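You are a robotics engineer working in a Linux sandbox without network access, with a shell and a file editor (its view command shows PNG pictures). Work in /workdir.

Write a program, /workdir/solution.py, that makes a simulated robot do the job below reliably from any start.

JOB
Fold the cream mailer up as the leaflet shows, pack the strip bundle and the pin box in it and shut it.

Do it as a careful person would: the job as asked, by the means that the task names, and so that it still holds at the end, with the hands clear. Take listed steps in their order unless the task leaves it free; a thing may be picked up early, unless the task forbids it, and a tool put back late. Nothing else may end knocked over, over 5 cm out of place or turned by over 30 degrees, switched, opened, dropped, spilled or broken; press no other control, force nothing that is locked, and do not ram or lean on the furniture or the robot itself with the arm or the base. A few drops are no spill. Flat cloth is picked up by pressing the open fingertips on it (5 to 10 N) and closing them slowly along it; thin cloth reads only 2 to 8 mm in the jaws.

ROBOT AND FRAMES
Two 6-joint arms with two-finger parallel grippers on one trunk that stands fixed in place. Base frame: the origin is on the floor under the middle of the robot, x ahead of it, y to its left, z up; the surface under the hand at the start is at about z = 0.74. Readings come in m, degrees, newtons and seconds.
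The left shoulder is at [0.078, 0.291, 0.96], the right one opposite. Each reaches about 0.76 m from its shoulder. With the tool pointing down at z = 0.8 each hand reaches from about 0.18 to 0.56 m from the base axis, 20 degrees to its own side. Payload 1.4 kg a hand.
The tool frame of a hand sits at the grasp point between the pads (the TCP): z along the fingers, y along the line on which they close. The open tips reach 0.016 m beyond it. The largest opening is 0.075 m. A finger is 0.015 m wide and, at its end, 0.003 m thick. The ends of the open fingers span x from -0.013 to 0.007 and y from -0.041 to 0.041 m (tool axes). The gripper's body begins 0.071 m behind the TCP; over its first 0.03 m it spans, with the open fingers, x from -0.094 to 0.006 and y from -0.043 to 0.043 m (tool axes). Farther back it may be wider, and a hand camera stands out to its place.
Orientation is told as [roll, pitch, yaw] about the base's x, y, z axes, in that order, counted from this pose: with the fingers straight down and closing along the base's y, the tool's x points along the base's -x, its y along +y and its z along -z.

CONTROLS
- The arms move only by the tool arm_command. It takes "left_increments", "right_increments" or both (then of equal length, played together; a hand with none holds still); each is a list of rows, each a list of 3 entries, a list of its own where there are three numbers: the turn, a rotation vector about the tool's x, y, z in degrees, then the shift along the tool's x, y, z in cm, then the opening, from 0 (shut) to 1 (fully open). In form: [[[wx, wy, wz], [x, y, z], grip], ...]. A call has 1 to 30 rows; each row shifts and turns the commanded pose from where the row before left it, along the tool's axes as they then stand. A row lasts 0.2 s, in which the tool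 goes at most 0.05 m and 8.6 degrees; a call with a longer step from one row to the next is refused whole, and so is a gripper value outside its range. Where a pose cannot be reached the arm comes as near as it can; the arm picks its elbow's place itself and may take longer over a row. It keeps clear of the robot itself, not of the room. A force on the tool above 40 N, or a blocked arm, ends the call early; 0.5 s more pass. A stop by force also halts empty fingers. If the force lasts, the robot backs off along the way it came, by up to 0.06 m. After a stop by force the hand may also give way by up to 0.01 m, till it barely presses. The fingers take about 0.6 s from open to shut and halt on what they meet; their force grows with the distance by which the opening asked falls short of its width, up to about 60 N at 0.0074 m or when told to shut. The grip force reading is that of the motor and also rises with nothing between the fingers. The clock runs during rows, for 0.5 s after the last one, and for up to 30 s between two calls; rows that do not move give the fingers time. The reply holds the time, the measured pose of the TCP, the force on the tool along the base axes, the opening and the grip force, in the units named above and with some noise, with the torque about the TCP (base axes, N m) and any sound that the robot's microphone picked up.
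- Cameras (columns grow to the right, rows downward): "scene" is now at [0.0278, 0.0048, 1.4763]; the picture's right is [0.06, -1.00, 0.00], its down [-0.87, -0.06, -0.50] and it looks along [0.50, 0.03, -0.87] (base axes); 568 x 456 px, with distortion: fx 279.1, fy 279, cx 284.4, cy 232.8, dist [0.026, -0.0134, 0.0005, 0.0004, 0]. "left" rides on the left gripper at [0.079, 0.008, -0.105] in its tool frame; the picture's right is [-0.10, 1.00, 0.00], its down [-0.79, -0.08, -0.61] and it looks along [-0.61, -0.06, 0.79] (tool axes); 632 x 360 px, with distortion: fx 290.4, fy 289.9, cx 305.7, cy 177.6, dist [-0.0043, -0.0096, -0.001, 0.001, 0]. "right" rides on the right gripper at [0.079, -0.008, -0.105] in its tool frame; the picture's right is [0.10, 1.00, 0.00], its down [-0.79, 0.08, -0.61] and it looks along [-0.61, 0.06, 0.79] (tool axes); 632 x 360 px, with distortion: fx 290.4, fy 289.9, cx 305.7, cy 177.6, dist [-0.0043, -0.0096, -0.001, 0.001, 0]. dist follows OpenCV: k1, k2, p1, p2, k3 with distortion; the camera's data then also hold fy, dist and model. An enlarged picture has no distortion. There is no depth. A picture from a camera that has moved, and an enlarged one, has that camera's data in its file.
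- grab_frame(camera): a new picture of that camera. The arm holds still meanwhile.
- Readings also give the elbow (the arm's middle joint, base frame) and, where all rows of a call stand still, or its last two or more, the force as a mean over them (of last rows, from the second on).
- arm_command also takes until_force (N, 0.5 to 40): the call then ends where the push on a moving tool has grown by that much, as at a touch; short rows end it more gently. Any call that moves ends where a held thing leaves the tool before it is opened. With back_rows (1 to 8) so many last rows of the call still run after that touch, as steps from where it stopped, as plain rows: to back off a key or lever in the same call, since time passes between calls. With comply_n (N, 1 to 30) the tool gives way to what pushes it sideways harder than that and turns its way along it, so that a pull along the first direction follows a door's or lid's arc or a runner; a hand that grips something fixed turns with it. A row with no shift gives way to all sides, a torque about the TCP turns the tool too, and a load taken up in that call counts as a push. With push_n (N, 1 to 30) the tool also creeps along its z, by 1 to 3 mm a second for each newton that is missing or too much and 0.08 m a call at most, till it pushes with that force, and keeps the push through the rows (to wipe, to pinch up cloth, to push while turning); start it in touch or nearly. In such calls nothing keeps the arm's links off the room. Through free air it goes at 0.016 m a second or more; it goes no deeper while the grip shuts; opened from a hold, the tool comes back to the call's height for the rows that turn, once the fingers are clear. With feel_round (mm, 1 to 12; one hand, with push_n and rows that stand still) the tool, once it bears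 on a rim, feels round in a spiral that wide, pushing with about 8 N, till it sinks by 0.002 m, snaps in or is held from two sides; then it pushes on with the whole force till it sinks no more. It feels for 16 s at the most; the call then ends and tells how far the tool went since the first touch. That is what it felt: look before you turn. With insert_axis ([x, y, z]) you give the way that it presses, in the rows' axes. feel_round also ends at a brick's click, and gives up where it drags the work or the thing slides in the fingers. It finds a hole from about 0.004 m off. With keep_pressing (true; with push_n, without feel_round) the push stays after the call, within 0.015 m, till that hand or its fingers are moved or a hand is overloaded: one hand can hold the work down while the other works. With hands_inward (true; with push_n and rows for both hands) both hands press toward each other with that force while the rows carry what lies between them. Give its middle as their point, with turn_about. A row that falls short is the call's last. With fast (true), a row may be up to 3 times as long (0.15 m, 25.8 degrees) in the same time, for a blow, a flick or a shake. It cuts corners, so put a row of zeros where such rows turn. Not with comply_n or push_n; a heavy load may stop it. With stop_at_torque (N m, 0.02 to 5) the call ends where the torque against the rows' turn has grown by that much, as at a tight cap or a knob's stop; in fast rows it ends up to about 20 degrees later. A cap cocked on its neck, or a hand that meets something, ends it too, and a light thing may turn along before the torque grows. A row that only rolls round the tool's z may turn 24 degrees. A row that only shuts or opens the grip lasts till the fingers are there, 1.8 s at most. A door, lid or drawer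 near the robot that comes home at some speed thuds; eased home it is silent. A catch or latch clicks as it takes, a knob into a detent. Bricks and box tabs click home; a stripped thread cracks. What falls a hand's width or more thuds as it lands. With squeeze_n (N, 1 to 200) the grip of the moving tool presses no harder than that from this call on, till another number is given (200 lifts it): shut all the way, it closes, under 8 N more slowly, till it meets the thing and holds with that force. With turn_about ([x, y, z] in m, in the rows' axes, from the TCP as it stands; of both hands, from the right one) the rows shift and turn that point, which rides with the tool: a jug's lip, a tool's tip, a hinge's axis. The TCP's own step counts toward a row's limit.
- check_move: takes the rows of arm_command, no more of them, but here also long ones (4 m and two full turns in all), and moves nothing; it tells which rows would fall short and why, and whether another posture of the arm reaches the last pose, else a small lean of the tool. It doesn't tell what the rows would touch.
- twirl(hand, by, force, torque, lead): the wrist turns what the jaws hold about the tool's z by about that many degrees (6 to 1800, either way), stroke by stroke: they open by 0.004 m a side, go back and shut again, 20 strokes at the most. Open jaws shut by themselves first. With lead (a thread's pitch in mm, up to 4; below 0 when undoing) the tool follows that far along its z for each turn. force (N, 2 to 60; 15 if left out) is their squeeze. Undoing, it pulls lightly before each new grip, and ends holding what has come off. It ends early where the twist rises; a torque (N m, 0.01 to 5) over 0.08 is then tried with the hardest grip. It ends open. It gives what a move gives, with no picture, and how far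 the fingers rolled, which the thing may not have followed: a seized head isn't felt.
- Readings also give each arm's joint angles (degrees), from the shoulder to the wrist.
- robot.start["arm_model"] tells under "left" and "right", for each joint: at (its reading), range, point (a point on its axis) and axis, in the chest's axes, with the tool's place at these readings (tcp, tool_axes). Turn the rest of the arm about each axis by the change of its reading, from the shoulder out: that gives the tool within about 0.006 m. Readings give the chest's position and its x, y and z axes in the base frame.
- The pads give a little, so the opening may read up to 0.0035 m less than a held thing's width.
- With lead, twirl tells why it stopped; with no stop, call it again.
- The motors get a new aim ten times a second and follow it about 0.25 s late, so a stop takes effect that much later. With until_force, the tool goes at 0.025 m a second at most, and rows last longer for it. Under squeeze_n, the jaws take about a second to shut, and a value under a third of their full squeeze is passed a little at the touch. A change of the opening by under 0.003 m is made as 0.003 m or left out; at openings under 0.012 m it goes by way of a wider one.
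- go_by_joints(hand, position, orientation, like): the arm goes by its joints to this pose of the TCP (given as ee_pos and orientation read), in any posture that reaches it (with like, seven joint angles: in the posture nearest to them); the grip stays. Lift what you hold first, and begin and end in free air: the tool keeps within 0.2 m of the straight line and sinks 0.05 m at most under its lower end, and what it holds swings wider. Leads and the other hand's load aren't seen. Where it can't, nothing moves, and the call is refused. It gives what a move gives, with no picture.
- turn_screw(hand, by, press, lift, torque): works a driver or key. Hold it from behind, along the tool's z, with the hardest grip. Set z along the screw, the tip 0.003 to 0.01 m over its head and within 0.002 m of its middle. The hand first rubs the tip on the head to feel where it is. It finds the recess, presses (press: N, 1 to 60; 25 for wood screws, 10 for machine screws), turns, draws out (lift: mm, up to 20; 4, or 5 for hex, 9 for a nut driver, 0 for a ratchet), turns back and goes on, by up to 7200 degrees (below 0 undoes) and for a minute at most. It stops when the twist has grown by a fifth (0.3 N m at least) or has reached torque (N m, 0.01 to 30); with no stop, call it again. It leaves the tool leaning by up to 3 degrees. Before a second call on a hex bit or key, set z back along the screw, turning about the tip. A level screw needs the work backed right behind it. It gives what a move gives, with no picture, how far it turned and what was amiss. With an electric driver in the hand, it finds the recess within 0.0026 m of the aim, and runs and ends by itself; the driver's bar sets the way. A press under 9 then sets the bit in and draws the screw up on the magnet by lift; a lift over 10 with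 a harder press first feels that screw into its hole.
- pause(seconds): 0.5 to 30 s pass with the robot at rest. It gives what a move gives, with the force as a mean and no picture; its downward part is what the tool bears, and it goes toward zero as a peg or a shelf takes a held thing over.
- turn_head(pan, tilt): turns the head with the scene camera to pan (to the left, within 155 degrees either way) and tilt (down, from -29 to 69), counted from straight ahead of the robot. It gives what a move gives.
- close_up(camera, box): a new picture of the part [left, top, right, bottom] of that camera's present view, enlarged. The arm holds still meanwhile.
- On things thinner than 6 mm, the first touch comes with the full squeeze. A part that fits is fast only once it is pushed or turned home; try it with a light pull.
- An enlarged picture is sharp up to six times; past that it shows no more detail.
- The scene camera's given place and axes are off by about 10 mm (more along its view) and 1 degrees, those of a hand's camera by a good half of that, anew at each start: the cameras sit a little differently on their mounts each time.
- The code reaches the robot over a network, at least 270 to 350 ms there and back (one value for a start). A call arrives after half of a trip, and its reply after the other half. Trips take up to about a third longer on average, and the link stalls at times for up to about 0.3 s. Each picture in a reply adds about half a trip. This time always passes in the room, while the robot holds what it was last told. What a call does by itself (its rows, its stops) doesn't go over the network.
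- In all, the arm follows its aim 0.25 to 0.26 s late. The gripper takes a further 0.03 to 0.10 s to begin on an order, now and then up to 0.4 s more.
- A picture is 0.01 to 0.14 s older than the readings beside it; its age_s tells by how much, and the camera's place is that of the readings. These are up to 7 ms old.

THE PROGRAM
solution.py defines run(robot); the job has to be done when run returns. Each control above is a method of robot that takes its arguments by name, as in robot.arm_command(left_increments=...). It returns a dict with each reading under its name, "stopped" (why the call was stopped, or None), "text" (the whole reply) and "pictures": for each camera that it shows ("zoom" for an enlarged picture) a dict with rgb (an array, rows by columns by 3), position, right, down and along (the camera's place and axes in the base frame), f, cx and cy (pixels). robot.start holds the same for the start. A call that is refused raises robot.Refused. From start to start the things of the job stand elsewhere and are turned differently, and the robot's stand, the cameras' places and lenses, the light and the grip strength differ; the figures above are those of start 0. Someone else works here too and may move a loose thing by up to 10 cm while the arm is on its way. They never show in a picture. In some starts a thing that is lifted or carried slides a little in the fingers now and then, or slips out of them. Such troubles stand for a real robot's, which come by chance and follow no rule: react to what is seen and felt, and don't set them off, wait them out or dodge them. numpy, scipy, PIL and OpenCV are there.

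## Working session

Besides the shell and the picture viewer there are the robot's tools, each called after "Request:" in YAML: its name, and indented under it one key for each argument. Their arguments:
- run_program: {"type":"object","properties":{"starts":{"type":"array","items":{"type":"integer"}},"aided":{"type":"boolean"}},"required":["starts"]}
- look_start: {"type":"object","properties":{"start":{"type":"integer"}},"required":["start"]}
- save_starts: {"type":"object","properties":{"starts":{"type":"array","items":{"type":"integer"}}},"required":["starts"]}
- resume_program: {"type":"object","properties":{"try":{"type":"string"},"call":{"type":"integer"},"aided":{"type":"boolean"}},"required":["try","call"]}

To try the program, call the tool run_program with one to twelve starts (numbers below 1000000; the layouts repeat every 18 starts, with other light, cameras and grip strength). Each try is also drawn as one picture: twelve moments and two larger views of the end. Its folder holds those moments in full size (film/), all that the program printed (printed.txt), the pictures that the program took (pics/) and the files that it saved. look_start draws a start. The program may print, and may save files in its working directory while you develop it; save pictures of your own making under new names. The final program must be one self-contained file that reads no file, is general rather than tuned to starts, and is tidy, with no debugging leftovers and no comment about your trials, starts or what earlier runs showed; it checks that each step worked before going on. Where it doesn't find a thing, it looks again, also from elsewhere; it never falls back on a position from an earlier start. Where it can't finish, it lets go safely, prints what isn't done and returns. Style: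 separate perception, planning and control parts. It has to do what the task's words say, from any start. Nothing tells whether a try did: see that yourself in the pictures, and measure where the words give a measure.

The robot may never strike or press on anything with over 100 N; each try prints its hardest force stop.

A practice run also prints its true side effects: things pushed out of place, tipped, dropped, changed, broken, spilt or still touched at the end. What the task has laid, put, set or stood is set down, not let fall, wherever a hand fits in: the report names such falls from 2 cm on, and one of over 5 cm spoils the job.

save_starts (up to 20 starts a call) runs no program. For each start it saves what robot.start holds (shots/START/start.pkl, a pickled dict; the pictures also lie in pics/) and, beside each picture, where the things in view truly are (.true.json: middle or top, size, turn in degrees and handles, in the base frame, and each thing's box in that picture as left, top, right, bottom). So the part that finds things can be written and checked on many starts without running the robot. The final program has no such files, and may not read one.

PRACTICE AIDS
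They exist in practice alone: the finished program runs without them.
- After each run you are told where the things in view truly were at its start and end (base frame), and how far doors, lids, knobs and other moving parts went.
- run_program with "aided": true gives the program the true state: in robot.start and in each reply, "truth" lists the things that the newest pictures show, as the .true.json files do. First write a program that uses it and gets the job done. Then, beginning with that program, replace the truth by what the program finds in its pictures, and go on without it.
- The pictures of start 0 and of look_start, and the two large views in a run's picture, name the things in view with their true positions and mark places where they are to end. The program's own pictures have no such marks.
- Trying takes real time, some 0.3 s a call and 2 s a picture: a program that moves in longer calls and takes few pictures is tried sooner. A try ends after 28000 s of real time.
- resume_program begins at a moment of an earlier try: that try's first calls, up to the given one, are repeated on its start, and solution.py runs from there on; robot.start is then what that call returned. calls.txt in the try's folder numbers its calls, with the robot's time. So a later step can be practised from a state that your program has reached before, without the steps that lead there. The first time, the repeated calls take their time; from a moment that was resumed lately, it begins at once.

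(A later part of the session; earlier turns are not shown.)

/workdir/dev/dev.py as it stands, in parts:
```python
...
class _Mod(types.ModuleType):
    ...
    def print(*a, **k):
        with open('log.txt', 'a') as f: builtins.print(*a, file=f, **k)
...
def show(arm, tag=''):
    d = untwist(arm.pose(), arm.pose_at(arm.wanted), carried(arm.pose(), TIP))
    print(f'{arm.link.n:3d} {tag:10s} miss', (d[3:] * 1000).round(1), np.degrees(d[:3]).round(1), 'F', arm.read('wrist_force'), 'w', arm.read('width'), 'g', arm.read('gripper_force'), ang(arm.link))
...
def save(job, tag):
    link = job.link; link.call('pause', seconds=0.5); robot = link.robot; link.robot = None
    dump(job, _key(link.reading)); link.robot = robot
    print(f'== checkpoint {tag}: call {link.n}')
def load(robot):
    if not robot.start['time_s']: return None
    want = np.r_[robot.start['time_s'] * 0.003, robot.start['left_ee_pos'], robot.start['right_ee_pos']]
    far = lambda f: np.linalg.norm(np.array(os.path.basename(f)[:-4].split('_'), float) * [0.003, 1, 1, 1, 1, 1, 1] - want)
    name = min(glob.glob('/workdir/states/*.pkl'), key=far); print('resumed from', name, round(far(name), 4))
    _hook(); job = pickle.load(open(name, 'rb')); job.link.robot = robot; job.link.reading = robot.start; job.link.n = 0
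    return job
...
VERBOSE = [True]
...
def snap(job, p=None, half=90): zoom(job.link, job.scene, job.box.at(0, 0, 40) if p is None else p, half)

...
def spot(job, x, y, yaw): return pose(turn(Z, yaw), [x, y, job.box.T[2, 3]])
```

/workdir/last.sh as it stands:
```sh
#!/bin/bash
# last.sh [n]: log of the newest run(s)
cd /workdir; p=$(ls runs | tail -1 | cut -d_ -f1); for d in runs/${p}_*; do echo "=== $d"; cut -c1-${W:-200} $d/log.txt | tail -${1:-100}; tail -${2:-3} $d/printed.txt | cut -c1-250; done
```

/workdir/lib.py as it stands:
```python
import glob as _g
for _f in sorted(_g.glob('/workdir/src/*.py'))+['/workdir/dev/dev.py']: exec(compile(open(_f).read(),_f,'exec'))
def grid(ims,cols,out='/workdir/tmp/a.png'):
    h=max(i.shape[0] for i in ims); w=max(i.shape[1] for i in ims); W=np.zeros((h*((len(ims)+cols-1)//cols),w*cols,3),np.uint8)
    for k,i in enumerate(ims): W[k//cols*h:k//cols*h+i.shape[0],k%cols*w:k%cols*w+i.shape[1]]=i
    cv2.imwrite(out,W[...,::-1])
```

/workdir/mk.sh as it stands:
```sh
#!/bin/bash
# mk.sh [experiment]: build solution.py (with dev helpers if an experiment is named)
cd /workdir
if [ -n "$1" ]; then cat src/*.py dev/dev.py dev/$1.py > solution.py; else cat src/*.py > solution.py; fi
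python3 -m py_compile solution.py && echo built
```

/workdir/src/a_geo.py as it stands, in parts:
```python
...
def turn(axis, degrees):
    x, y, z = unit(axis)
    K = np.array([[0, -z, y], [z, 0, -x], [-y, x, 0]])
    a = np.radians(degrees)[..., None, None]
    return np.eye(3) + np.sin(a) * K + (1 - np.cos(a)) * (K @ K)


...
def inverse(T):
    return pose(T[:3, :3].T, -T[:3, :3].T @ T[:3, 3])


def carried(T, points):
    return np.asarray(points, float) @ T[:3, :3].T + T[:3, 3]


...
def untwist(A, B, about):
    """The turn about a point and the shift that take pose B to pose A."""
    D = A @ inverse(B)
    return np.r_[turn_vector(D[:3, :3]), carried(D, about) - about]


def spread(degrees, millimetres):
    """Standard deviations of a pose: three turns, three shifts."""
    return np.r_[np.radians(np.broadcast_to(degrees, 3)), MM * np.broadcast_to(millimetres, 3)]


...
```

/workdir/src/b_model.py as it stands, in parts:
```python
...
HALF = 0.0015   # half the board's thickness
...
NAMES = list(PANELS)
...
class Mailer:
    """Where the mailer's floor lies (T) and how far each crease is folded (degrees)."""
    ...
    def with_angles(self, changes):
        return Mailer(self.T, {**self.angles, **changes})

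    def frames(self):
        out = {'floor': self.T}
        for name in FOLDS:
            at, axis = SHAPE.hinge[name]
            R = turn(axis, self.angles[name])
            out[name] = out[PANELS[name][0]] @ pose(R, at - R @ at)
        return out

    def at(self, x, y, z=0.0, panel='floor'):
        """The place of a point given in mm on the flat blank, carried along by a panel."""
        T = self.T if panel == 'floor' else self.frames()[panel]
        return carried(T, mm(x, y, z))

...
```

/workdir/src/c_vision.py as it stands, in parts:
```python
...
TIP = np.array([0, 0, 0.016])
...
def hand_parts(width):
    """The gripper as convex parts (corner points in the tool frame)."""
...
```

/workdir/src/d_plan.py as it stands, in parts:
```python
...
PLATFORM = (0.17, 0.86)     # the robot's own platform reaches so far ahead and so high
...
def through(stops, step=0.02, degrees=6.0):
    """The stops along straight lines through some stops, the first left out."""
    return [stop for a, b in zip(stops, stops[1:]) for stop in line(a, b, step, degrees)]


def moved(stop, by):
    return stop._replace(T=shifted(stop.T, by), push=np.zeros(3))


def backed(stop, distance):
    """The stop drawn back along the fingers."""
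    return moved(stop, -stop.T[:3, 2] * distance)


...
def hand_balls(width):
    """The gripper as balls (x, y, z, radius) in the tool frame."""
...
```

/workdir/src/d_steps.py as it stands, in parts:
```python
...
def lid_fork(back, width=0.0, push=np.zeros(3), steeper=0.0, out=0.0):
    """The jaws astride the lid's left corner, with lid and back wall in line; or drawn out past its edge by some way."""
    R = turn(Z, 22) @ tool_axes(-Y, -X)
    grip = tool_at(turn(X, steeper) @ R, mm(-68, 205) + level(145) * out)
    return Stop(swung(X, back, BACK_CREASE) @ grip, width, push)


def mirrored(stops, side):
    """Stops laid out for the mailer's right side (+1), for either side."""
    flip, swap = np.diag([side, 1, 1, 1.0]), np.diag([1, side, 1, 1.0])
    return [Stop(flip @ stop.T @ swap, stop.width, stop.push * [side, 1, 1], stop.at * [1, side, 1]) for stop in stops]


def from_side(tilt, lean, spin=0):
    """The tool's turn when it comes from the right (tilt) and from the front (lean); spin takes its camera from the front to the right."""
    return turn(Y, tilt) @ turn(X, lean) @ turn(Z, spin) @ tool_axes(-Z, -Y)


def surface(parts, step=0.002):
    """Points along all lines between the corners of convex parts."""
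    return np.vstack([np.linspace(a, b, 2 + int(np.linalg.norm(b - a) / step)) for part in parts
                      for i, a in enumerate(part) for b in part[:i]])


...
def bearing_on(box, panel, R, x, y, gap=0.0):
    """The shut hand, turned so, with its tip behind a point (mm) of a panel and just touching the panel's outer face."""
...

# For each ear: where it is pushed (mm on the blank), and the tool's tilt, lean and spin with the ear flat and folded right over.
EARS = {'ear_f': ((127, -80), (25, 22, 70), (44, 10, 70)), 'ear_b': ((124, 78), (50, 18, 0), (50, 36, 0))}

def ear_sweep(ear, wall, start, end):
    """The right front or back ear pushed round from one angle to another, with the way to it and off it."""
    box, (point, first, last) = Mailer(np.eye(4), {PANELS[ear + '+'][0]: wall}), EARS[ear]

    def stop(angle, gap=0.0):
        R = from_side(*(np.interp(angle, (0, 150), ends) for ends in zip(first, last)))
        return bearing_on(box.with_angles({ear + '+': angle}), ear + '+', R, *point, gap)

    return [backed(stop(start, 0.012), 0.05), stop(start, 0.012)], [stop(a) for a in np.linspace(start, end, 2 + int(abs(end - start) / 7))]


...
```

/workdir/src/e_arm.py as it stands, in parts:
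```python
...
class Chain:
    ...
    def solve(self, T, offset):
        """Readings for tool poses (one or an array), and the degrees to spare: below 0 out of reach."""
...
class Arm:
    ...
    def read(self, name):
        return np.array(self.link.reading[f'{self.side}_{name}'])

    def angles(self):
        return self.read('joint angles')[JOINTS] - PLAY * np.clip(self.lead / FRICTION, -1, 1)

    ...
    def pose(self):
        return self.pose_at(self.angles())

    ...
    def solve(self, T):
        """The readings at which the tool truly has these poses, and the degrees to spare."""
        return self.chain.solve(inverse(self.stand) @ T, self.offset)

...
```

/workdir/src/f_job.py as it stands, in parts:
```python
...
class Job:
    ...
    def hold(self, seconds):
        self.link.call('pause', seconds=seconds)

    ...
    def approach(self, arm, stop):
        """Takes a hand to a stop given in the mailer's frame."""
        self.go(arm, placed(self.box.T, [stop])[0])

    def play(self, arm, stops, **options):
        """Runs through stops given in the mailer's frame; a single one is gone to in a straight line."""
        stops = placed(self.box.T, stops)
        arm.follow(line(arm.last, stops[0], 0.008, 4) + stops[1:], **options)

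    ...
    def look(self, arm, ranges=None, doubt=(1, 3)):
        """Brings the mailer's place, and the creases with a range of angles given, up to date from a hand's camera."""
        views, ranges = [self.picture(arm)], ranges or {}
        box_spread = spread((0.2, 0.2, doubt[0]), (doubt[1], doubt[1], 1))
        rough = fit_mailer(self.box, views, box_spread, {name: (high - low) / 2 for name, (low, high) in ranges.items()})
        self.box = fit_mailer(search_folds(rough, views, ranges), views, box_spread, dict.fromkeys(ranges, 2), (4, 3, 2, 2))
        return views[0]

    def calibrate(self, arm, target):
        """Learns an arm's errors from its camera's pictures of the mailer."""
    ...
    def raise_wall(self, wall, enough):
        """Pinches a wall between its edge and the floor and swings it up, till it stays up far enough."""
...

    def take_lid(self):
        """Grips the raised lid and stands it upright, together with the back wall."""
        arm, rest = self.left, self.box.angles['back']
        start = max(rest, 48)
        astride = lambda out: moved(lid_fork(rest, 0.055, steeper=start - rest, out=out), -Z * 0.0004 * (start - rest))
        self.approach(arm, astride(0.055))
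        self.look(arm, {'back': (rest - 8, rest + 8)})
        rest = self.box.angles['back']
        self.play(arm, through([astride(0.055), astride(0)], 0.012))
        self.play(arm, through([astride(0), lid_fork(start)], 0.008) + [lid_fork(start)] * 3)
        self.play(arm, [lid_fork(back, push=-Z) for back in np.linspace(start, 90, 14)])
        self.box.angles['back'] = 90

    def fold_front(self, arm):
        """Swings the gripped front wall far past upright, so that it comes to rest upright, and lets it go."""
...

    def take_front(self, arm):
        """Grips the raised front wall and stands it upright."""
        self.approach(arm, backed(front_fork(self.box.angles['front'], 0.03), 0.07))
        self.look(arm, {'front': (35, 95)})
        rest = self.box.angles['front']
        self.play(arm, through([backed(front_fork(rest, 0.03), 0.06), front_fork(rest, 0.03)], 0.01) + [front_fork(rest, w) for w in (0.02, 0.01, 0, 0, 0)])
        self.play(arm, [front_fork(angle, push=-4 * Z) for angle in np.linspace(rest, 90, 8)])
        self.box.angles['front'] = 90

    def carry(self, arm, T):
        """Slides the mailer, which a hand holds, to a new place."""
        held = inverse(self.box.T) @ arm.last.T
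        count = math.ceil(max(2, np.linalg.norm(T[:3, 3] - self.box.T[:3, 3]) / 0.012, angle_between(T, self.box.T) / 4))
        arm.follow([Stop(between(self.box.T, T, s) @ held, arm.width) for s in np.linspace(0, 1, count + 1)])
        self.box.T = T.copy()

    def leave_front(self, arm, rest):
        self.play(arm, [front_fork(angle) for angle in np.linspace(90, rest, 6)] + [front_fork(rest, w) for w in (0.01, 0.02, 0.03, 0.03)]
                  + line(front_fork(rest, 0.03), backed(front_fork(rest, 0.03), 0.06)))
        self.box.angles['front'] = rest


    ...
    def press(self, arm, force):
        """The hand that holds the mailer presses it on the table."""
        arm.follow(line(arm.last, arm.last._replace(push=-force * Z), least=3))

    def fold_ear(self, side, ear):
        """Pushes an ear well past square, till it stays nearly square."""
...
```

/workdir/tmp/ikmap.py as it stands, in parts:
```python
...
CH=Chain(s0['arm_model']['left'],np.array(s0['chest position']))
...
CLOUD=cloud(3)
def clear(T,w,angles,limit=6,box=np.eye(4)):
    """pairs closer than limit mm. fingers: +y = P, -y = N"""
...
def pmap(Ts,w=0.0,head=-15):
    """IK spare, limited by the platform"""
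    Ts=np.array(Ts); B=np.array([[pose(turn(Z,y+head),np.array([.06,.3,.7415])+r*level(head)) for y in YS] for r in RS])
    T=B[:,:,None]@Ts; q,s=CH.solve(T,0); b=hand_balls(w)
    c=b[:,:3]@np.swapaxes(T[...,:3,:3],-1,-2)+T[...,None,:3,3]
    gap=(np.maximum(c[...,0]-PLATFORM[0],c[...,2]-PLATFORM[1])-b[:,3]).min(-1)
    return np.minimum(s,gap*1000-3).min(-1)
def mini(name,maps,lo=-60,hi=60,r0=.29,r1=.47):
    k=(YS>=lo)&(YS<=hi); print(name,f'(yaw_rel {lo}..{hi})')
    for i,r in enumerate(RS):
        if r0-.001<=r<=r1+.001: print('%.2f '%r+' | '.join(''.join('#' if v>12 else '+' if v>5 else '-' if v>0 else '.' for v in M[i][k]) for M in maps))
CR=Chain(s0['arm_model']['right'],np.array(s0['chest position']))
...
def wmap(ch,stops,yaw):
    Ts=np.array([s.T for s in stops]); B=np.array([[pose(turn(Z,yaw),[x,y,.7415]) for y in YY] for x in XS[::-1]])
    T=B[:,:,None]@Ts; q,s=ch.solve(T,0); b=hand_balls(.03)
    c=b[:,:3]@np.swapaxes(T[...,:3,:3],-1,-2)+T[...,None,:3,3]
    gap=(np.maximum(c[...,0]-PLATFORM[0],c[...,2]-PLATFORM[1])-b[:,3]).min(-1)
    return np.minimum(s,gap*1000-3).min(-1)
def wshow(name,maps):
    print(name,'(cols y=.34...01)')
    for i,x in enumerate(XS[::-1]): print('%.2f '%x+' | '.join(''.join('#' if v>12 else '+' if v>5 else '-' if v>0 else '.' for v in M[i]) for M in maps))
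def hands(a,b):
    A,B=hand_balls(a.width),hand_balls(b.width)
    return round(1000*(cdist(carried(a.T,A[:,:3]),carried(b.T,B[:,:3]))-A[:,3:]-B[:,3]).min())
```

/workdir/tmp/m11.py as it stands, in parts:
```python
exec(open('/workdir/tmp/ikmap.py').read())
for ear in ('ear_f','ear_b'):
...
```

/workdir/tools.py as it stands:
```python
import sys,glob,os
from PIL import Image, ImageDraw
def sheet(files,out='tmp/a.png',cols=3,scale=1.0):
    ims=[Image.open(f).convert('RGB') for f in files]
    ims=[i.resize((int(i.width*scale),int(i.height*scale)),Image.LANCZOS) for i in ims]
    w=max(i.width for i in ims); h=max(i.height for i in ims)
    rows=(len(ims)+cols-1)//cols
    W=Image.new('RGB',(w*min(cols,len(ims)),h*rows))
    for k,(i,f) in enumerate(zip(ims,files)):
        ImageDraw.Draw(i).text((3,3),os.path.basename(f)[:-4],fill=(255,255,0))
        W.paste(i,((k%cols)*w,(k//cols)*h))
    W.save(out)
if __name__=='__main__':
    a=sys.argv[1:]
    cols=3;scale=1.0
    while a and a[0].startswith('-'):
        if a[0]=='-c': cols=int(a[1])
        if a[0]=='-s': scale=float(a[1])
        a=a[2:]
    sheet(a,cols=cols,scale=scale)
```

```bash
cd /workdir && cat > tmp/opt.py <<'E'
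exec(open('/workdir/tmp/ikmap.py').read())
from functools import lru_cache
@lru_cache(None)
def hp(w): return surface(hand_parts(w),0.004)
def tree(angles,only=None,skip=()):
    fr=Mailer(np.eye(4),angles).frames()
    return cKDTree(np.vstack([carried(fr[n],CLOUD[n]) for n in NAMES if n not in skip and (only is None or n in only)]))
def gap(T,w,tr,far=0.0,cap=.02):
    p=hp(w)
    if far: p=p[np.linalg.norm((p-TIP)*[1,0,1],axis=1)>far]
    p=carried(T,p); return min(tr.query(p,distance_upper_bound=cap)[0].min(),cap,p[:,2].min()+HALF)*1000
def spare(ch,stops,places,w=0.0):
    Ts=np.array([s.T for s in stops]); B=np.array([pose(turn(Z,a),[x,y,.7415]) for x,y,a in places])
    T=B[:,None]@Ts; q,s=ch.solve(T,0); b=hand_balls(w)
    c=b[:,:3]@np.swapaxes(T[...,:3,:3],-1,-2)+T[...,None,:3,3]
    g=(np.maximum(c[...,0]-PLATFORM[0],c[...,2]-PLATFORM[1])-b[:,3]).min(-1)
    return np.minimum(s,g*1000-3).min()
def climb(f,x0,sd,n=400,seed=0):
    rng=np.random.default_rng(seed); x=np.array(x0,float); best=f(x)
    for i in range(n):
        y=x+rng.normal(size=len(x))*sd*rng.choice([1,.4,.15]); v=f(y)
        if v>best: x,best=y,v
    return x.round(),round(best,1)
E
cat > tmp/m12.py <<'E'
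exec(open('/workdir/tmp/opt.py').read())
RP=[(.38,.31,-85),(.38,.2,-85)]; LP=[(.41,.22,-95),(.41,.14,-95)]
for ear,pt,other in (('ear_b',(128,78),{'ear_f+':-18}),('ear_b',(128,78),{'ear_f+':88}),('ear_f',(128,-80),{'ear_b+':88}),('ear_f',(128,-80),{})):
  print(ear,other)
  for a in ((0 if ear=='ear_b' else -20),50,100,130,156):
    A={'front':90,'back':90,ear+'+':a,**other}; box=Mailer(np.eye(4),A); t1=tree(A,skip=[ear+'+']); t2=tree(A,only=[ear+'+'])
    def parts(x):
        s=bearing_on(box,ear+'+',from_side(*x),*pt)
        return gap(s.T,0.0,t1),gap(s.T,0.0,t2,.022),spare(CR,[s],RP),spare(CH,mirrored([s],-1),LP)
    def f(x):
        g1,g2,s1,s2=parts(x); return min(g1,2*g2+3,s1,s2,12)+.02*min(s1,s2,25)
    res=sorted([climb(f,x0,15,150) for x0 in ((40,25,0),(30,0,70),(30,25,-60))],key=lambda r:-r[1])
    print('  ',a,' | '.join(f'{x} {v} {np.round(parts(x))}' for x,v in res))
E
time python3 tmp/m12.py
```

```text
ear_b {'ear_f+': -18}
   0 [ 57.  13. -20.] 7.1 [ 8.  2. 41. 10.] | [ 29.  18. -52.] 6.5 [19.  2. 20. 51.] | [63. 16.  7.] 6.1 [10.  1. 45.  9.]
   50 [ 54.  14. -19.] 12.5 [16. 10. 41. 26.] | [ 40.  21. -37.] 12.5 [17.  5. 27. 44.] | [ 29.  40. 101.] 6.9 [13.  2. 59. 16.]
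   100 [ 59.  19. -10.] 12.5 [16. 16. 43. 27.] | [ 45.  29. -23.] 12.5 [18. 14. 34. 37.] | [51. 20. 88.] 11.0 [12.  4. 60. 15.]
   130 [37. 45.  7.] 12.5 [15.  8. 56. 30.] | [ 41.  29. -45.] 12.0 [12. 14. 13. 41.] | [46. 22. 86.] 10.2 [11.  4. 55. 27.]
   156 [42. 27. 89.] 10.9 [10.  4. 35. 34.] | [ 51.  40. -33.] 8.8 [ 8.  8. 19. 33.] | [ 59.   5. -11.] 1.9 [ 2.  1. 34. 18.]
ear_b {'ear_f+': 88}
   0 [ 57.  13. -20.] 7.1 [ 8.  2. 41. 10.] | [ 29.  18. -52.] 6.5 [19.  2. 20. 51.] | [63. 16.  7.] 6.1 [10.  1. 45.  9.]
   50 [ 54.  14. -19.] 12.5 [16. 10. 41. 26.] | [ 40.  21. -37.] 12.5 [17.  5. 27. 44.] | [ 29.  40. 101.] 6.9 [13.  2. 59. 16.]
   100 [ 59.  19. -10.] 12.5 [12. 16. 43. 27.] | [ 44.  14. -43.] 11.9 [11. 14. 20. 42.] | [51. 21. 86.] 10.5 [10.  4. 60. 18.]
   130 [ 63.  23. -11.] 9.9 [ 9.  9. 38. 23.] | [46. 16. 99.] 7.3 [ 9.  3. 51.  7.] | [ 33.  24. -57.] 4.8 [ 5. 12.  5. 50.]
   156 [35. 30. 81.] 4.9 [ 5.  3. 18. 39.] | [ 43.  28. -54.] 3.2 [ 3.  6.  4. 40.] | [ 59.   5. -11.] 1.9 [ 2.  1. 34. 18.]
ear_f {'ear_b+': 88}
   -20 [ 8. 25. 74.] 12.4 [17.  5. 26. 21.] | [ 34.  21. -50.] 7.7 [20.  2.  8. 36.] | [35.  3. 24.] 6.9 [20.  2. 20. 42.]
   50 [40. 25.  0.] 12.5 [18.  5. 36. 42.] | [57. 15. 25.] 12.5 [17.  5. 52. 30.] | [ 24.  28. -31.] 12.5 [20.  7. 32. 38.]
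   100 [40. 25.  0.] 12.5 [12.  8. 47. 43.] | [54. 20. 46.] 12.5 [12.  7. 54. 32.] | [ 51.  19. -23.] 12.5 [13. 14. 33. 35.]
   130 [58. 25. -8.] 12.5 [12.  6. 38. 27.] | [ 49.  20. -33.] 12.4 [12.  7. 22. 36.] | [59. 17. 34.] 11.0 [10.  7. 50. 28.]
   156 [50. -7. 74.] 7.9 [ 7.  4. 23. 11.] | [ 40.  -2. -50.] 6.0 [ 6.  5. 16. 34.] | [34. 21. 18.] 5.8 [ 6.  1. 46. 43.]
ear_f {}
   -20 [ 8. 25. 74.] 12.4 [17.  5. 26. 21.] | [ 34.  21. -50.] 7.7 [20.  2.  8. 36.] | [35.  3. 24.] 6.9 [20.  2. 20. 42.]
   50 [40. 25.  0.] 12.5 [18.  5. 36. 42.] | [57. 15. 25.] 12.5 [17.  5. 52. 30.] | [ 24.  28. -31.] 12.5 [20.  7. 32. 38.]
   100 [40. 25.  0.] 12.5 [18.  8. 47. 43.] | [56. 17. 44.] 12.5 [12.  8. 55. 31.] | [ 51.  19. -23.] 12.5 [19. 14. 33. 35.]
   130 [59. 22. -5.] 12.5 [14.  7. 40. 27.] | [59. 15. 26.] 12.5 [12.  8. 52. 28.] | [ 47.  10. -31.] 12.5 [14. 10. 28. 40.]
   156 [50. -7. 74.] 7.9 [ 7.  4. 23. 11.] | [ 38.  -3. -51.] 7.7 [ 7.  5. 16. 34.] | [34. 21. 18.] 5.8 [ 6.  1. 46. 43.]
real	1m16.356s
user	1m16.264s
sys	0m0.094s
```

```bash
cd /workdir && python3 - <<'E'
s=open('src/d_steps.py').read()
a=s.index("# For each ear:"); b=s.index("def ear_sweep")
s=s[:a]+'''# For each ear: where it is pushed (mm on the blank), and the tool's tilt, lean and spin with the ear at 0, 100 and 156 degrees.
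EARS = {'ear_b': ((128, 78), (40, 18, -40), (45, 27, -33), (50, 38, -33)),
        'ear_f': ((128, -80), (35, 20, -35), (48, 18, -30), (40, -2, -45))}


'''+s[b:]
s=s.replace("box, (point, first, last) =","box, (point, *turns) =").replace("from_side(*(np.interp(angle, (0, 150), ends) for ends in zip(first, last)))","from_side(*(np.interp(angle, (0, 100, 156), values) for values in zip(*turns)))")
s=s.replace("        return bearing_on(box.with_angles({ear + '+': angle}), ear + '+', R, *point, gap)\n","""        now = box.with_angles({ear + '+': angle})
        push = now.frames()[ear + '+'][:3, 2] * np.interp(angle - start, (0, 20, 150), (0, 1, 2))
        return bearing_on(now, ear + '+', R, *point, gap)._replace(push=push * (end > start))
""")
open('src/d_steps.py','w').write(s)
E
cat > tmp/m11.py <<'E'
exec(open('/workdir/tmp/ikmap.py').read())
for ear in ('ear_b','ear_f'):
    way,stops=ear_sweep(ear,90,-18 if ear=='ear_f' else 0,158)
    A=np.linspace(-18 if ear=='ear_f' else 0,158,len(stops))
    for a,s in list(zip(A,stops))[::5]+[(158,stops[-1])]:
        print(ear,round(a),(carried(s.T,TIP)*1000).round(),clear(s.T,0,{'front':90,'back':90,ear+'+':a,**({'ear_b+':88} if ear=='ear_f' else {})},5),hands(s,lid_fork(90)))
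    wshow(ear,[wmap(CR,way+stops,y) for y in (-60,-75,-90,-105)])
    wshow(ear+' left',[wmap(CH,mirrored(way+stops,-1),y) for y in (-75,-90,-105)])
E
python3 tmp/m11.py
cat > dev/e18.py <<'E'
def run(robot):
    job=load(robot); L,R,link=job.left,job.right,job.link; VERBOSE[0]=False
    try:
        job.fold_front(L); show(L,'front')
        job.raise_wall('back',22); VERBOSE[0]=True; job.take_lid(); snap(job)
        save(job,'lid')
        job.carry(L,spot(job,.38,.25,-85)); job.press(L,5); show(L,'carried'); snap(job)
        job.calibrate(R,job.box.at(130,0,0)); print(R.offset,untwist(R.stand,np.eye(4),R.base)/spread(1,1))
        save(job,'right')
        job.fold_ear(1,'ear_b'); job.fold_ear(1,'ear_f'); snap(job)
        save(job,'ears')
    except Trouble as e:
        print('TROUBLE', e); traceback.print_exc(file=open('log.txt','a')); snap(job)
E
./mk.sh e18; grep pause runs/041_start12/calls.txt | head
```

```text
ear_b 0 [128.  74.  22.] P1:ear_b+=3 P2:ear_b+=3 N1:ear_b+=-0 N2:ear_b+=0 182
ear_b 34 [126.  42.  22.] P1:ear_b+=1 P2:ear_b+=3 N1:ear_b+=0 N2:ear_b+=3 201
ear_b 69 [111.  24.  22.] P1:ear_b+=0 N1:ear_b+=1 197
ear_b 103 [87. 18. 22.] P1:ear_b+=0 N1:ear_b+=2 182
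ear_b 137 [64. 28. 22.] P1:ear_b+=0 N1:ear_b+=1 rack:ear_f+=-3 170
ear_b 158 [56. 37. 21.] P1:ear_b+=0 N1:ear_b+=1 rack:ear_f+=0 166
ear_b (cols y=.34...01)
0.46 ............ | .......-+### | .+########## | ++++########
0.43 ............ | ....-####### | +########### | +++++#######
0.40 ..........-- | ...######### | ############ | -+++++######
0.37 .......+#### | .-########## | ############ | ---+++++###+
0.34 .....####### | +########### | ############ | -----++++#+-
0.31 ...+######## | ############ | ++++++++++++ | ............
0.28 ..########## | ------------ | ............ | ............
ear_b left (cols y=.34...01)
0.46 ############ | ...######### | ........+###
0.43 ############ | .-########## | .....-######
0.40 ########+++# | -########### | ...-########
0.37 ######++---+ | +########### | ..-#########
0.34 #####+-..... | ##########++ | .-+#########
0.31 ............ | +++++++++--- | .+##########
0.28 ............ | ............ | ------------
ear_f -18 [120. -87.  24.] P1:ear_f+=0 N1:ear_f+=3 228
ear_f 16 [129. -54.  24.] P1:ear_f+=0 N1:ear_f+=2 221
ear_f 50 [117. -30.  24.] P1:ear_f+=0 N1:ear_f+=2 209
ear_f 84 [100. -19.  24.] P1:ear_f+=1 N1:ear_f+=2 198
ear_f 117 [ 79. -19.  24.] P1:ear_f+=0 N1:ear_f+=1 179
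ear_f 151 [ 60. -31.  23.] P1:ear_f+=1 P2:ear_b+=3 N1:ear_f+=1 158
ear_f 158 [ 57. -35.  23.] P1:ear_f+=1 P2:ear_b+=3 N1:ear_f+=0 N2:ear_f+=4 155
ear_f (cols y=.34...01)
0.46 ............ | .....-###### | ..########## | ---+++######
0.43 ........-+## | ....######## | .########### | ............
0.40 ......-##### | ..-######### | ............ | ............
0.37 ....-####### | .+++++++++++ | ............ | ............
0.34 ...+######## | ............ | ............ | ............
0.31 ............ | ............ | ............ | ............
0.28 ............ | ............ | ............ | ............
ear_f left (cols y=.34...01)
0.46 ############ | +########### | ..-+########
0.43 ............ | ############ | .-+#########
0.40 ............ | ............ | -+##########
0.37 ............ | ............ | ++++++++++++
0.34 ............ | ............ | ............
0.31 ............ | ............ | ............
0.28 ............ | ............ | ............
built
14 31.0 s pause
20 48.1 s pause
27 67.0 s pause
34 86.3 s pause
43 104.9 s pause
45 110.2 s pause
47 115.4 s pause
49 120.6 s pause
51 125.9 s pause
53 131.1 s pause
```

```bash
cd /workdir && python3 - <<'E'
s=open('src/d_steps.py').read()
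s=s.replace("(35, 20, -35), (48, 18, -30), (40, -2, -45))","(25, 22, 55), (48, 16, 55), (48, -4, 72))").replace("(45, 27, -33), (50, 38, -33))","(42, 27, -33), (45, 37, -35))")
open('src/d_steps.py','w').write(s)
E
sed -i "s/if ear=='ear_f' else {})/if ear=='ear_f' else {'ear_f+':-12})/" tmp/m11.py; python3 tmp/m11.py; ./mk.sh e18
```

```text
ear_b 0 [128.  74.  22.] P1:ear_b+=3 P2:ear_b+=3 N1:ear_b+=-0 N2:ear_b+=0 182
ear_b 34 [126.  42.  22.] P1:ear_b+=1 P2:ear_b+=3 N1:ear_b+=0 N2:ear_b+=3 199
ear_b 69 [111.  24.  22.] P1:ear_b+=0 N1:ear_b+=1 194
ear_b 103 [87. 18. 22.] P1:ear_b+=0 N1:ear_b+=2 177
ear_b 137 [64. 28. 22.] P1:ear_b+=0 N1:ear_b+=1 163
ear_b 158 [56. 37. 21.] P1:ear_b+=1 N1:ear_b+=2 rack:wing+=3 159
ear_b (cols y=.34...01)
0.46 ............ | .......-+### | .+########## | ++++########
0.43 ............ | ....-####### | +########### | +++++#######
0.40 ..........-- | ...######### | ############ | --+++++#####
0.37 .......+#### | .-########## | ############ | ----++++####
0.34 .....####### | +########### | ############ | ..---++++###
0.31 ...+######## | ############ | ++++++++++++ | ............
0.28 ..########## | ------------ | ............ | ............
ear_b left (cols y=.34...01)
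0.46 ############ | ...######### | ........+###
0.43 ############ | .-########## | .....-######
0.40 ############ | -########### | ...-########
0.37 ############ | +########### | ..-#########
0.34 #####+++--++ | ############ | .-+#########
0.31 ............ | ++++++++++++ | .+##########
0.28 ............ | ............ | ------------
ear_f -18 [123. -77.  24.] P1:ear_f+=5 N1:ear_f+=0 164
ear_f 16 [130. -57.  24.] P1:ear_f+=2 N1:ear_f+=-0 160
ear_f 50 [120. -32.  24.] P1:ear_f+=0 N1:ear_f+=-0 150
ear_f 84 [101. -19.  24.] P1:ear_f+=1 N1:ear_f+=1 rack:wing+=5 141
ear_f 117 [ 77. -20.  24.] P1:ear_f+=0 N1:ear_f+=2 rack:wing+=0 126
ear_f 151 [ 58. -35.  23.] P1:ear_f+=0 N1:ear_f+=2 114
ear_f 158 [ 56. -38.  23.] P1:ear_f+=0 P2:front=4 P2:ear_f+=4 N1:ear_f+=2 113
ear_f (cols y=.34...01)
0.46 ..........-+ | .....####### | ..+######### | .+++++++++++
0.43 .......-#### | ...-######## | .+########## | ............
0.40 .....-###### | ..+######### | ------------ | ............
0.37 ....+####### | .+########## | ............ | ............
0.34 ...######### | -########### | ............ | ............
0.31 ..########## | ............ | ............ | ............
0.28 .########### | ............ | ............ | ............
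ear_f left (cols y=.34...01)
0.46 ++++++++++++ | ++########## | ...-+#######
0.43 ............ | -+########## | ...-++######
0.40 ............ | ------------ | ...-++######
0.37 ............ | ............ | ....-+######
0.34 ............ | ............ | ....-+######
0.31 ............ | ............ | ............
0.28 ............ | ............ | ............
built
```

```bash
cd /workdir && cat > tmp/m12.py <<'E'
exec(open('/workdir/tmp/opt.py').read())
RP=[(.38,.31,-82),(.38,.2,-82)]; LP=[(.40,.22,-92),(.40,.14,-92)]
ear,pt,other='ear_f',(128,-80),{'ear_b+':88}
AS=(-20,20,60,90,115,135,156); pre=[]
for a in AS:
    A={'front':90,'back':90,ear+'+':a,**other}; pre.append((Mailer(np.eye(4),A),tree(A,skip=[ear+'+']),tree(A,only=[ear+'+'])))
def parts(x):
    st=[];g1=[];g2=[]
    for a,(box,t1,t2) in zip(AS,pre):
        s=bearing_on(box,ear+'+',from_side(*(np.interp(a,(0,100,156),v) for v in x.reshape(3,3).T)),*pt); st.append(s)
        g1.append(gap(s.T,0.0,t1)); g2.append(gap(s.T,0.0,t2,.022))
    st.append(backed(moved(st[0],-Y*.012),.04))
    return min(g1),min(g2),spare(CR,st,RP),spare(CH,mirrored(st,-1),LP)
def f(x):
    g1,g2,s1,s2=p=parts(x); v=np.minimum([g1,2*g2+2,s1,s2],12); return v.min()+.1*v.mean()
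for x0 in ((30,10,40,54,20,46,50,-5,72),(35,3,20,50,19,-20,38,-2,-45)):
    x,v=climb(f,x0,6,350); print(x,v,np.round(parts(x),1))
E
time python3 tmp/m12.py
```

```text
[33.  6. 37. 48. 25. 47. 45. -4. 74.] 5.2 [ 4.7  1.1 10.4 20.3]
[ 31.   3.  20.  51.  20. -20.  43.   1. -46.] 5.4 [ 6.2  1.2 17.7 12.4]
real	0m42.272s
user	0m42.348s
sys	0m0.056s
```

```bash
cd /workdir && python3 - <<'E'
s=open('src/d_steps.py').read()
s=s.replace("(25, 22, 55), (48, 16, 55), (48, -4, 72))","(31, 3, 20), (51, 20, -20), (43, 1, -46))").replace("backed(stop(start, 0.012), 0.05)","backed(stop(start, 0.012), 0.04)")
open('src/d_steps.py','w').write(s)
E
python3 tmp/m11.py | tail -24; sed -i 's/.38,.25,-85/.38,.25,-82/' dev/e18.py; ./mk.sh e18
```

```text
0.28 ............ | ............ | ------------
ear_f -18 [117. -97.  24.] P1:ear_f+=2 P2:ear_f+=2 N1:ear_f+=-1 N2:ear_f+=1 160
ear_f 16 [131. -63.  24.] P1:ear_f+=-1 N1:ear_f+=-1 172
ear_f 50 [120. -32.  24.] P1:ear_f+=1 N1:ear_f+=2 189
ear_f 84 [ 99. -19.  24.] P1:ear_f+=1 N1:ear_f+=2 196
ear_f 117 [ 79. -19.  24.] P1:ear_f+=0 N1:ear_f+=1 183
ear_f 151 [ 60. -31.  23.] P1:ear_f+=1 N1:ear_f+=1 N2:ear_f+=5 164
ear_f 158 [ 57. -35.  23.] P1:ear_f+=1 N1:ear_f+=0 N2:front=4 N2:ear_f+=3 162
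ear_f (cols y=.34...01)
0.46 ...........- | ....+####### | .+########## | .---+++#####
0.43 .......-#### | ...######### | +########### | ............
0.40 .....+###### | .-########## | ++++++++++++ | ............
0.37 ....######## | -########### | ............ | ............
0.34 ..-######### | ++++++++++++ | ............ | ............
0.31 .+########## | ............ | ............ | ............
0.28 -########### | ............ | ............ | ............
ear_f left (cols y=.34...01)
0.46 ############ | ############ | ..-+########
0.43 ............ | ############ | .-+#########
0.40 ............ | ++++++++++++ | -+##########
0.37 ............ | ............ | +###########
0.34 ............ | ............ | ++++++++++++
0.31 ............ | ............ | ............
0.28 ............ | ............ | ............
built
```

Request:
resume_program:
  try: "041_start12"
  call: 43
  aided: true

```text
start 12: the program ran to its end; ended at 221 s after 49 calls; force stops 0; side effects: kit box lid is still touched; kit box flap is still touched; picture: runs/042_start12/film.png
truly, at the start (base frame, m): cream mailer middle [0.396, 0.21, 0.741], turned 9.0 degrees; strip bundle middle [0.318, -0.092, 0.756], turned 101.0 degrees; cream mailer inside top [0.396, 0.214, 0.743], turned 9.0 degrees; pin box middle [0.406, -0.074, 0.756], turned 94.0 degrees; cream mailer left back ear middle [0.27, 0.276, 0.741], turned to 0.0 degrees (shut 90.0, open 0.0); cream mailer left outer wall middle [0.275, 0.191, 0.741], turned to -0.0 degrees (shut 90.0, open 0.0); cream mailer back wall middle [0.383, 0.295, 0.741], turned to -0.0 degrees (shut 90.0, open 0.0); cream mailer left wall top middle [0.242, 0.186, 0.741], turned to 0.0 degrees (shut 90.0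, open 0.0); cream mailer left lid wing middle [0.267, 0.363, 0.741], turned to 0.0 degrees (shut 90.0, open 0.0); cream mailer left inner wall middle [0.21, 0.181, 0.741], turned to 0.0 degrees (shut 90.0, open 0.0); cream mailer lid middle [0.37, 0.378, 0.741], turned to -0.0 degrees (shut 90.0, open 0.0); cream mailer left front ear middle [0.296, 0.108, 0.741], turned to -0.0 degrees (shut 90.0, open 0.0); cream mailer front wall middle [0.41, 0.125, 0.741], turned to 0.0 degrees (shut 90.0, open 0.0); cream mailer right back ear middle [0.496, 0.311, 0.741], turned to 0.0 degrees (shut 90.0, open 0.0); cream mailer tuck flap middle [0.357, 0.458, 0.741], turned to -0.0 degrees (shut 90.0, open 0.0); cream mailer right lid wing middle [0.472, 0.395, 0.741], turned to 0.0 degrees (shut 90.0, open 0.0)
truly, at the end (base frame, m): cream mailer middle [0.353, 0.242, 0.743], turned -82.0 degrees; strip bundle middle [0.318, -0.092, 0.756], turned 101.0 degrees; cream mailer inside top [0.357, 0.242, 0.744], turned -82.0 degrees; pin box middle [0.406, -0.074, 0.756], turned 94.0 degrees; cream mailer left lid wing middle [0.413, 0.356, 0.854], turned to 0.0 degrees (shut 90.0, open 0.0); cream mailer tuck flap middle [0.431, 0.256, 0.935], turned to 1.2 degrees (shut 90.0, open 0.0); cream mailer lid middle [0.427, 0.254, 0.855], turned to 12.3 degrees (shut 90.0, open 0.0); cream mailer right inner wall middle [0.379, 0.055, 0.745], turned to -0.0 degrees (shut 90.0, open 0.0); cream mailer right wall top middle [0.374, 0.087, 0.745], turned to -0.0 degrees (shut 90.0, open 0.0); black order tray middle [0.362, -0.085, 0.745], turned 98.0 degrees; cream mailer right front ear middle [0.304, 0.12, 0.773], turned to -16.1 degrees (shut 90.0, open 0.0); cream mailer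 left back ear middle [0.4, 0.365, 0.768], turned to 0.4 degrees (shut 90.0, open 0.0); cream mailer right outer wall middle [0.37, 0.12, 0.745], turned to -0.7 degrees (shut 90.0, open 0.0); cream mailer back wall middle [0.417, 0.251, 0.772], turned to 74.4 degrees (shut 90.0, open 0.0); cream mailer right back ear middle [0.432, 0.137, 0.772], turned to 0.7 degrees (shut 90.0, open 0.0); cream mailer left outer wall middle [0.336, 0.363, 0.742], turned to 1.1 degrees (shut 90.0, open 0.0)
truly, parts that move: cream mailer left back ear turns from 90 (shut) to 0 (open) degrees: 0 at the start, -0.1 to 11.2 on the way, 0.4 at the end; cream mailer left outer wall turns from 90 (shut) to 0 (open) degrees: -0 at the start, -0.1 to 1.1 on the way, 1.1 at the end; cream mailer back wall turns from 90 (shut) to 0 (open) degrees: -0 at the start, -0.1 to 74.4 on the way, 74.4 at the end; cream mailer left wall top turns from 90 (shut) to 0 (open) degrees: 0 at the start, 0 to 0.5 on the way, 0.5 at the end; cream mailer left lid wing turns from 90 (shut) to 0 (open) degrees: 0 at the start, 0 to 0 on the way, 0 at the end; cream mailer left inner wall turns from 90 (shut) to 0 (open) degrees: 0 at the start, -0.1 to 0 on the way, -0 at the end; cream mailer lid turns from 90 (shut) to 0 (open) degrees: -0 at the start, -1.9 to 12.4 on the way, 12.3 at the end; cream mailer left front ear turns from 90 (shut) to 0 (open) degrees: -0 at the start, -34 to -0 on the way, -16.2 at the end
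```

```bash
cd /workdir && W=230 ./last.sh;  python3 tools.py -c 3 -s 0.8 runs/042*/pics/*zoom.png
```

```text
=== runs/042_start12
resumed from /workdir/states/104.9_0.3319_0.1461_0.7880_0.2928_-0.4097_0.9530.pkl 0.0002
  4 front      miss [-0.1  0.4  0. ] [0.3 0.6 0.2] F [ 0.6 -0.8 -4.1] w 0.0301 g 0.1 front=88 ear_f+=-16 ear_b+=1 ear_f-=-16 | [0.398, 0.203, 0.742] -12.0 t0
    look l [(143, 163)] [-0.14 -2.94  4.42 -0.85] back=-0(-0)
    look l [(107, 135)] [0.24 0.92 0.83 1.02] back=-0(5)
    look l [(64, 126)] [-0.38 -1.54 -1.32  0.01] back=27(25)
    look l [(149, 180)] [-0.39 -0.66 -2.61 -1.34] back=24(25)
 23 l1027      miss [ 1.3 -1.4  0.8] [0.2 0.1 0. ] F [-0.6  0.5  2.2] w 0.0546 g 0.0 front=88 back=25 ear_b+=1 ear_f-=-16 | [0.398, 0.2, 0.742] -13.0 t0
 24 l1028      miss [ 0.1 -2.6  0.3] [-0.4  0.3 -0.1] F [ 3.1  3.1 -1.3] w 0.0021 g 51.2 front=88 back=40 lid=4 tuck=1 ear_f-=-16 | [0.397, 0.199, 0.745] -13.0 t4
 25 l1029      miss [ 2.1 -2.1  1.8] [-0.3 -0.2  0.3] F [2.4 1.4 2.5] w 0.0021 g 50.7 front=88 back=73 lid=12 tuck=1 ear_f-=-16 | [0.394, 0.185, 0.746] -13.0 t5
== checkpoint lid: call 27
 29 carried    miss [-7.7 -4.1 -7.3] [-0.8  2.9  0.3] F [-3.7 -1.7  0.9] w 0.0021 g 50.9 front=88 back=74 lid=12 tuck=1 ear_f-=-16 outer-=1 | [0.353, 0.241, 0.743] -82.0 t1
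TROUBLE the right camera does not make out the mailer
Traceback (most recent call last):
  File "solution.py", line 1203, in run
    job.calibrate(R,job.box.at(130,0,0)); print(R.offset,untwist(R.stand,np.eye(4),R.base)/spread(1,1))
    ~~~~~~~~~~~~~^^^^^^^^^^^^^^^^^^^^^^^
  File "solution.py", line 992, in calibrate
    raise Trouble(f'the {arm.side} camera does not make out the mailer')
<run_path>.Trouble: the right camera does not make out the mailer
```

```bash
cd /workdir
python3 - <<'E'
s=open('src/f_job.py').read()
a=s.index("    def take_lid(self):"); b=s.index("    def take_front(self, arm):")
s=s[:a]+'''    def take_lid(self):
        """Grips the raised lid."""
        arm, rest = self.left, self.box.angles['back']
        start = max(rest, 48)
        astride = lambda out: moved(lid_fork(rest, 0.055, steeper=start - rest, out=out), -Z * 0.0004 * (start - rest))
        self.approach(arm, astride(0.055))
        self.look(arm, {'back': (rest - 8, rest + 8)})
        rest = self.box.angles['back']
        self.play(arm, through([astride(0.055), astride(0)], 0.012))
        self.play(arm, through([astride(0), lid_fork(start)], 0.008) + [lid_fork(start)] * 3)
        self.box.angles['back'] = start

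'''+s[b:]
open('src/f_job.py','w').write(s)
E
cat > tmp/m10.py <<'E'
exec(open('/workdir/tmp/ikmap.py').read())
T=lambda stops:[s.T for s in stops]
mini('lid fork entry | 90..140 | 150 | 158',[pmap(T([lid_fork(22,steeper=26,out=.055),lid_fork(22,steeper=26),lid_fork(48)]),.055),pmap(T([lid_fork(a) for a in (90,120,140)])),pmap(T([lid_fork(150)])),pmap(T([lid_fork(158)]))],-60,60,.26,.5)
E
python3 tmp/m10.py
cat > dev/e19.py <<'E'
def run(robot):
    job=load(robot); L,R,link=job.left,job.right,job.link
    L.adrift=R.adrift=False; VERBOSE[0]=False
    try:
        job.raise_wall('front',44); job.take_front(L); job.carry(L,spot(job,.44,.2,-3)); job.leave_front(L,55)
        job.raise_wall('back',22); save(job,'raised'); job.take_lid(); save(job,'lid'); VERBOSE[0]=True
        def bent(a):
            s=lid_fork(a,push=-Z*np.interp(a,(80,120,135,155),(2.5,4,4.5,7)))
            crease=Mailer(np.eye(4),{'back':a}).at(-68,np.interp(a,(125,150),(205,140)),0,'back')
            return s._replace(at=carried(inverse(s.T),crease))
        last=job.box.angles['back']
        for a in (100,130,140,146,152,156):
            job.play(L,[bent(x) for x in np.linspace(last,a,max(4,int((a-last)/3.5)))]); last=a; job.hold(1); show(L,'held')
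        job.hold(6); show(L,'held'); snap(job)
        job.play(L, [lid_fork(back, push=-2*Z) for back in np.linspace(150, 90, 16)] + [lid_fork(90, w) for w in (0.01, 0.03, 0.055, 0.055)])
        job.play(L, through([lid_fork(90, 0.055), lid_fork(90, 0.055, out=0.06)], 0.012)); job.box.angles['back']=88
        job.hold(2); show(L,'rest'); save(job,'back')
    except Trouble as e:
        print('TROUBLE', e); traceback.print_exc(file=open('log.txt','a')); snap(job)
E
./mk.sh e19
```

```text
lid fork entry | 90..140 | 150 | 158 (yaw_rel -60..60)
0.26 .....-....... | .......+++... | ............. | .............
0.29 .....-....... | ......+++-... | ............. | .............
0.32 .....-#...... | ..-++++++-... | ............. | .............
0.35 ......#...... | ..+++++++.... | ............. | .............
0.38 ......##..... | -+#++++#+.... | ......-+..... | .............
0.41 ......##..... | ++######-.... | .-++###+..... | ....+##......
0.44 ......###.... | ########..... | ++#####-..... | ..-####......
0.47 ......+##+... | ########..... | #######...... | .-#####......
0.50 ......+###+.. | .#######..... | #######...... | .+#####......
built
```

```bash
cd /workdir && sed -i 's/.44,.2,-3/.465,.19,-11/' dev/e19.py && ./mk.sh e19
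```

```text
built
```

Request:
resume_program:
  try: "025_start12"
  call: 14
  aided: true

```text
start 12: the program ran to its end; ended at 223 s after 76 calls; force stops 0; side effects: none; picture: runs/043_start12/film.png
truly, at the start (base frame, m): cream mailer middle [0.396, 0.21, 0.741], turned 9.0 degrees; strip bundle middle [0.318, -0.092, 0.756], turned 101.0 degrees; cream mailer inside top [0.396, 0.214, 0.743], turned 9.0 degrees; pin box middle [0.406, -0.074, 0.756], turned 94.0 degrees; cream mailer left back ear middle [0.27, 0.276, 0.741], turned to 0.0 degrees (shut 90.0, open 0.0); cream mailer left outer wall middle [0.275, 0.191, 0.741], turned to -0.0 degrees (shut 90.0, open 0.0); cream mailer back wall middle [0.383, 0.295, 0.741], turned to -0.0 degrees (shut 90.0, open 0.0); cream mailer left wall top middle [0.242, 0.186, 0.741], turned to 0.0 degrees (shut 90.0, open 0.0); cream mailer left lid wing middle [0.267, 0.363, 0.741], turned to 0.0 degrees (shut 90.0, open 0.0); cream mailer left inner wall middle [0.21, 0.181, 0.741], turned to 0.0 degrees (shut 90.0, open 0.0); cream mailer lid middle [0.37, 0.378, 0.741], turned to -0.0 degrees (shut 90.0, open 0.0); cream mailer left front ear middle [0.296, 0.108, 0.741], turned to -0.0 degrees (shut 90.0, open 0.0); cream mailer front wall middle [0.41, 0.125, 0.741], turned to 0.0 degrees (shut 90.0, open 0.0); cream mailer right back ear middle [0.496, 0.311, 0.741], turned to 0.0 degrees (shut 90.0, open 0.0); cream mailer tuck flap middle [0.357, 0.458, 0.741], turned to -0.0 degrees (shut 90.0, open 0.0); cream mailer right lid wing middle [0.472, 0.395, 0.741], turned to 0.0 degrees (shut 90.0, open 0.0)
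truly, at the end (base frame, m): cream mailer middle [0.459, 0.189, 0.741], turned -12.0 degrees; strip bundle middle [0.318, -0.092, 0.756], turned 101.0 degrees; cream mailer inside top [0.46, 0.193, 0.743], turned -12.0 degrees; pin box middle [0.406, -0.074, 0.756], turned 94.0 degrees; cream mailer left lid wing middle [0.37, 0.272, 0.856], turned to -0.4 degrees (shut 90.0, open 0.0); cream mailer tuck flap middle [0.472, 0.252, 0.936], turned to 0.8 degrees (shut 90.0, open 0.0); cream mailer lid middle [0.472, 0.25, 0.855], turned to 1.4 degrees (shut 90.0, open 0.0); cream mailer left back ear middle [0.36, 0.275, 0.769], turned to -10.6 degrees (shut 90.0, open 0.0); cream mailer left outer wall middle [0.339, 0.215, 0.742], turned to 0.5 degrees (shut 90.0, open 0.0); cream mailer back wall middle [0.471, 0.246, 0.771], turned to 86.7 degrees (shut 90.0, open 0.0); cream mailer left wall top middle [0.306, 0.222, 0.742], turned to 0.4 degrees (shut 90.0, open 0.0); cream mailer left inner wall middle [0.275, 0.229, 0.743], turned to -0.0 degrees (shut 90.0, open 0.0); cream mailer left front ear middle [0.331, 0.142, 0.764], turned to 0.0 degrees (shut 90.0, open 0.0); cream mailer right lid wing middle [0.573, 0.228, 0.856], turned to 0.2 degrees (shut 90.0, open 0.0); cream mailer front wall middle [0.443, 0.117, 0.765], turned to 53.0 degrees (shut 90.0, open 0.0); cream mailer right back ear middle [0.584, 0.227, 0.769], turned to -10.6 degrees (shut 90.0, open 0.0)
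truly, parts that move: cream mailer left back ear turns from 90 (shut) to 0 (open) degrees: 0 at the start, -24.1 to 12.7 on the way, -10.6 at the end; cream mailer left outer wall turns from 90 (shut) to 0 (open) degrees: -0 at the start, -0 to 0.8 on the way, 0.5 at the end; cream mailer back wall turns from 90 (shut) to 0 (open) degrees: -0 at the start, -0 to 146.5 on the way, 86.7 at the end; cream mailer left wall top turns from 90 (shut) to 0 (open) degrees: 0 at the start, 0 to 0.4 on the way, 0.4 at the end; cream mailer left lid wing turns from 90 (shut) to 0 (open) degrees: 0 at the start, -0.5 to 0.1 on the way, -0.4 at the end; cream mailer left inner wall turns from 90 (shut) to 0 (open) degrees: 0 at the start, 0 to 0 on the way, -0 at the end; cream mailer lid turns from 90 (shut) to 0 (open) degrees: -0 at the start, -1.5 to 14.4 on the way, 1.4 at the end; cream mailer left front ear turns from 90 (shut) to 0 (open) degrees: -0 at the start, -0 to -0 on the way, 0 at the end
```

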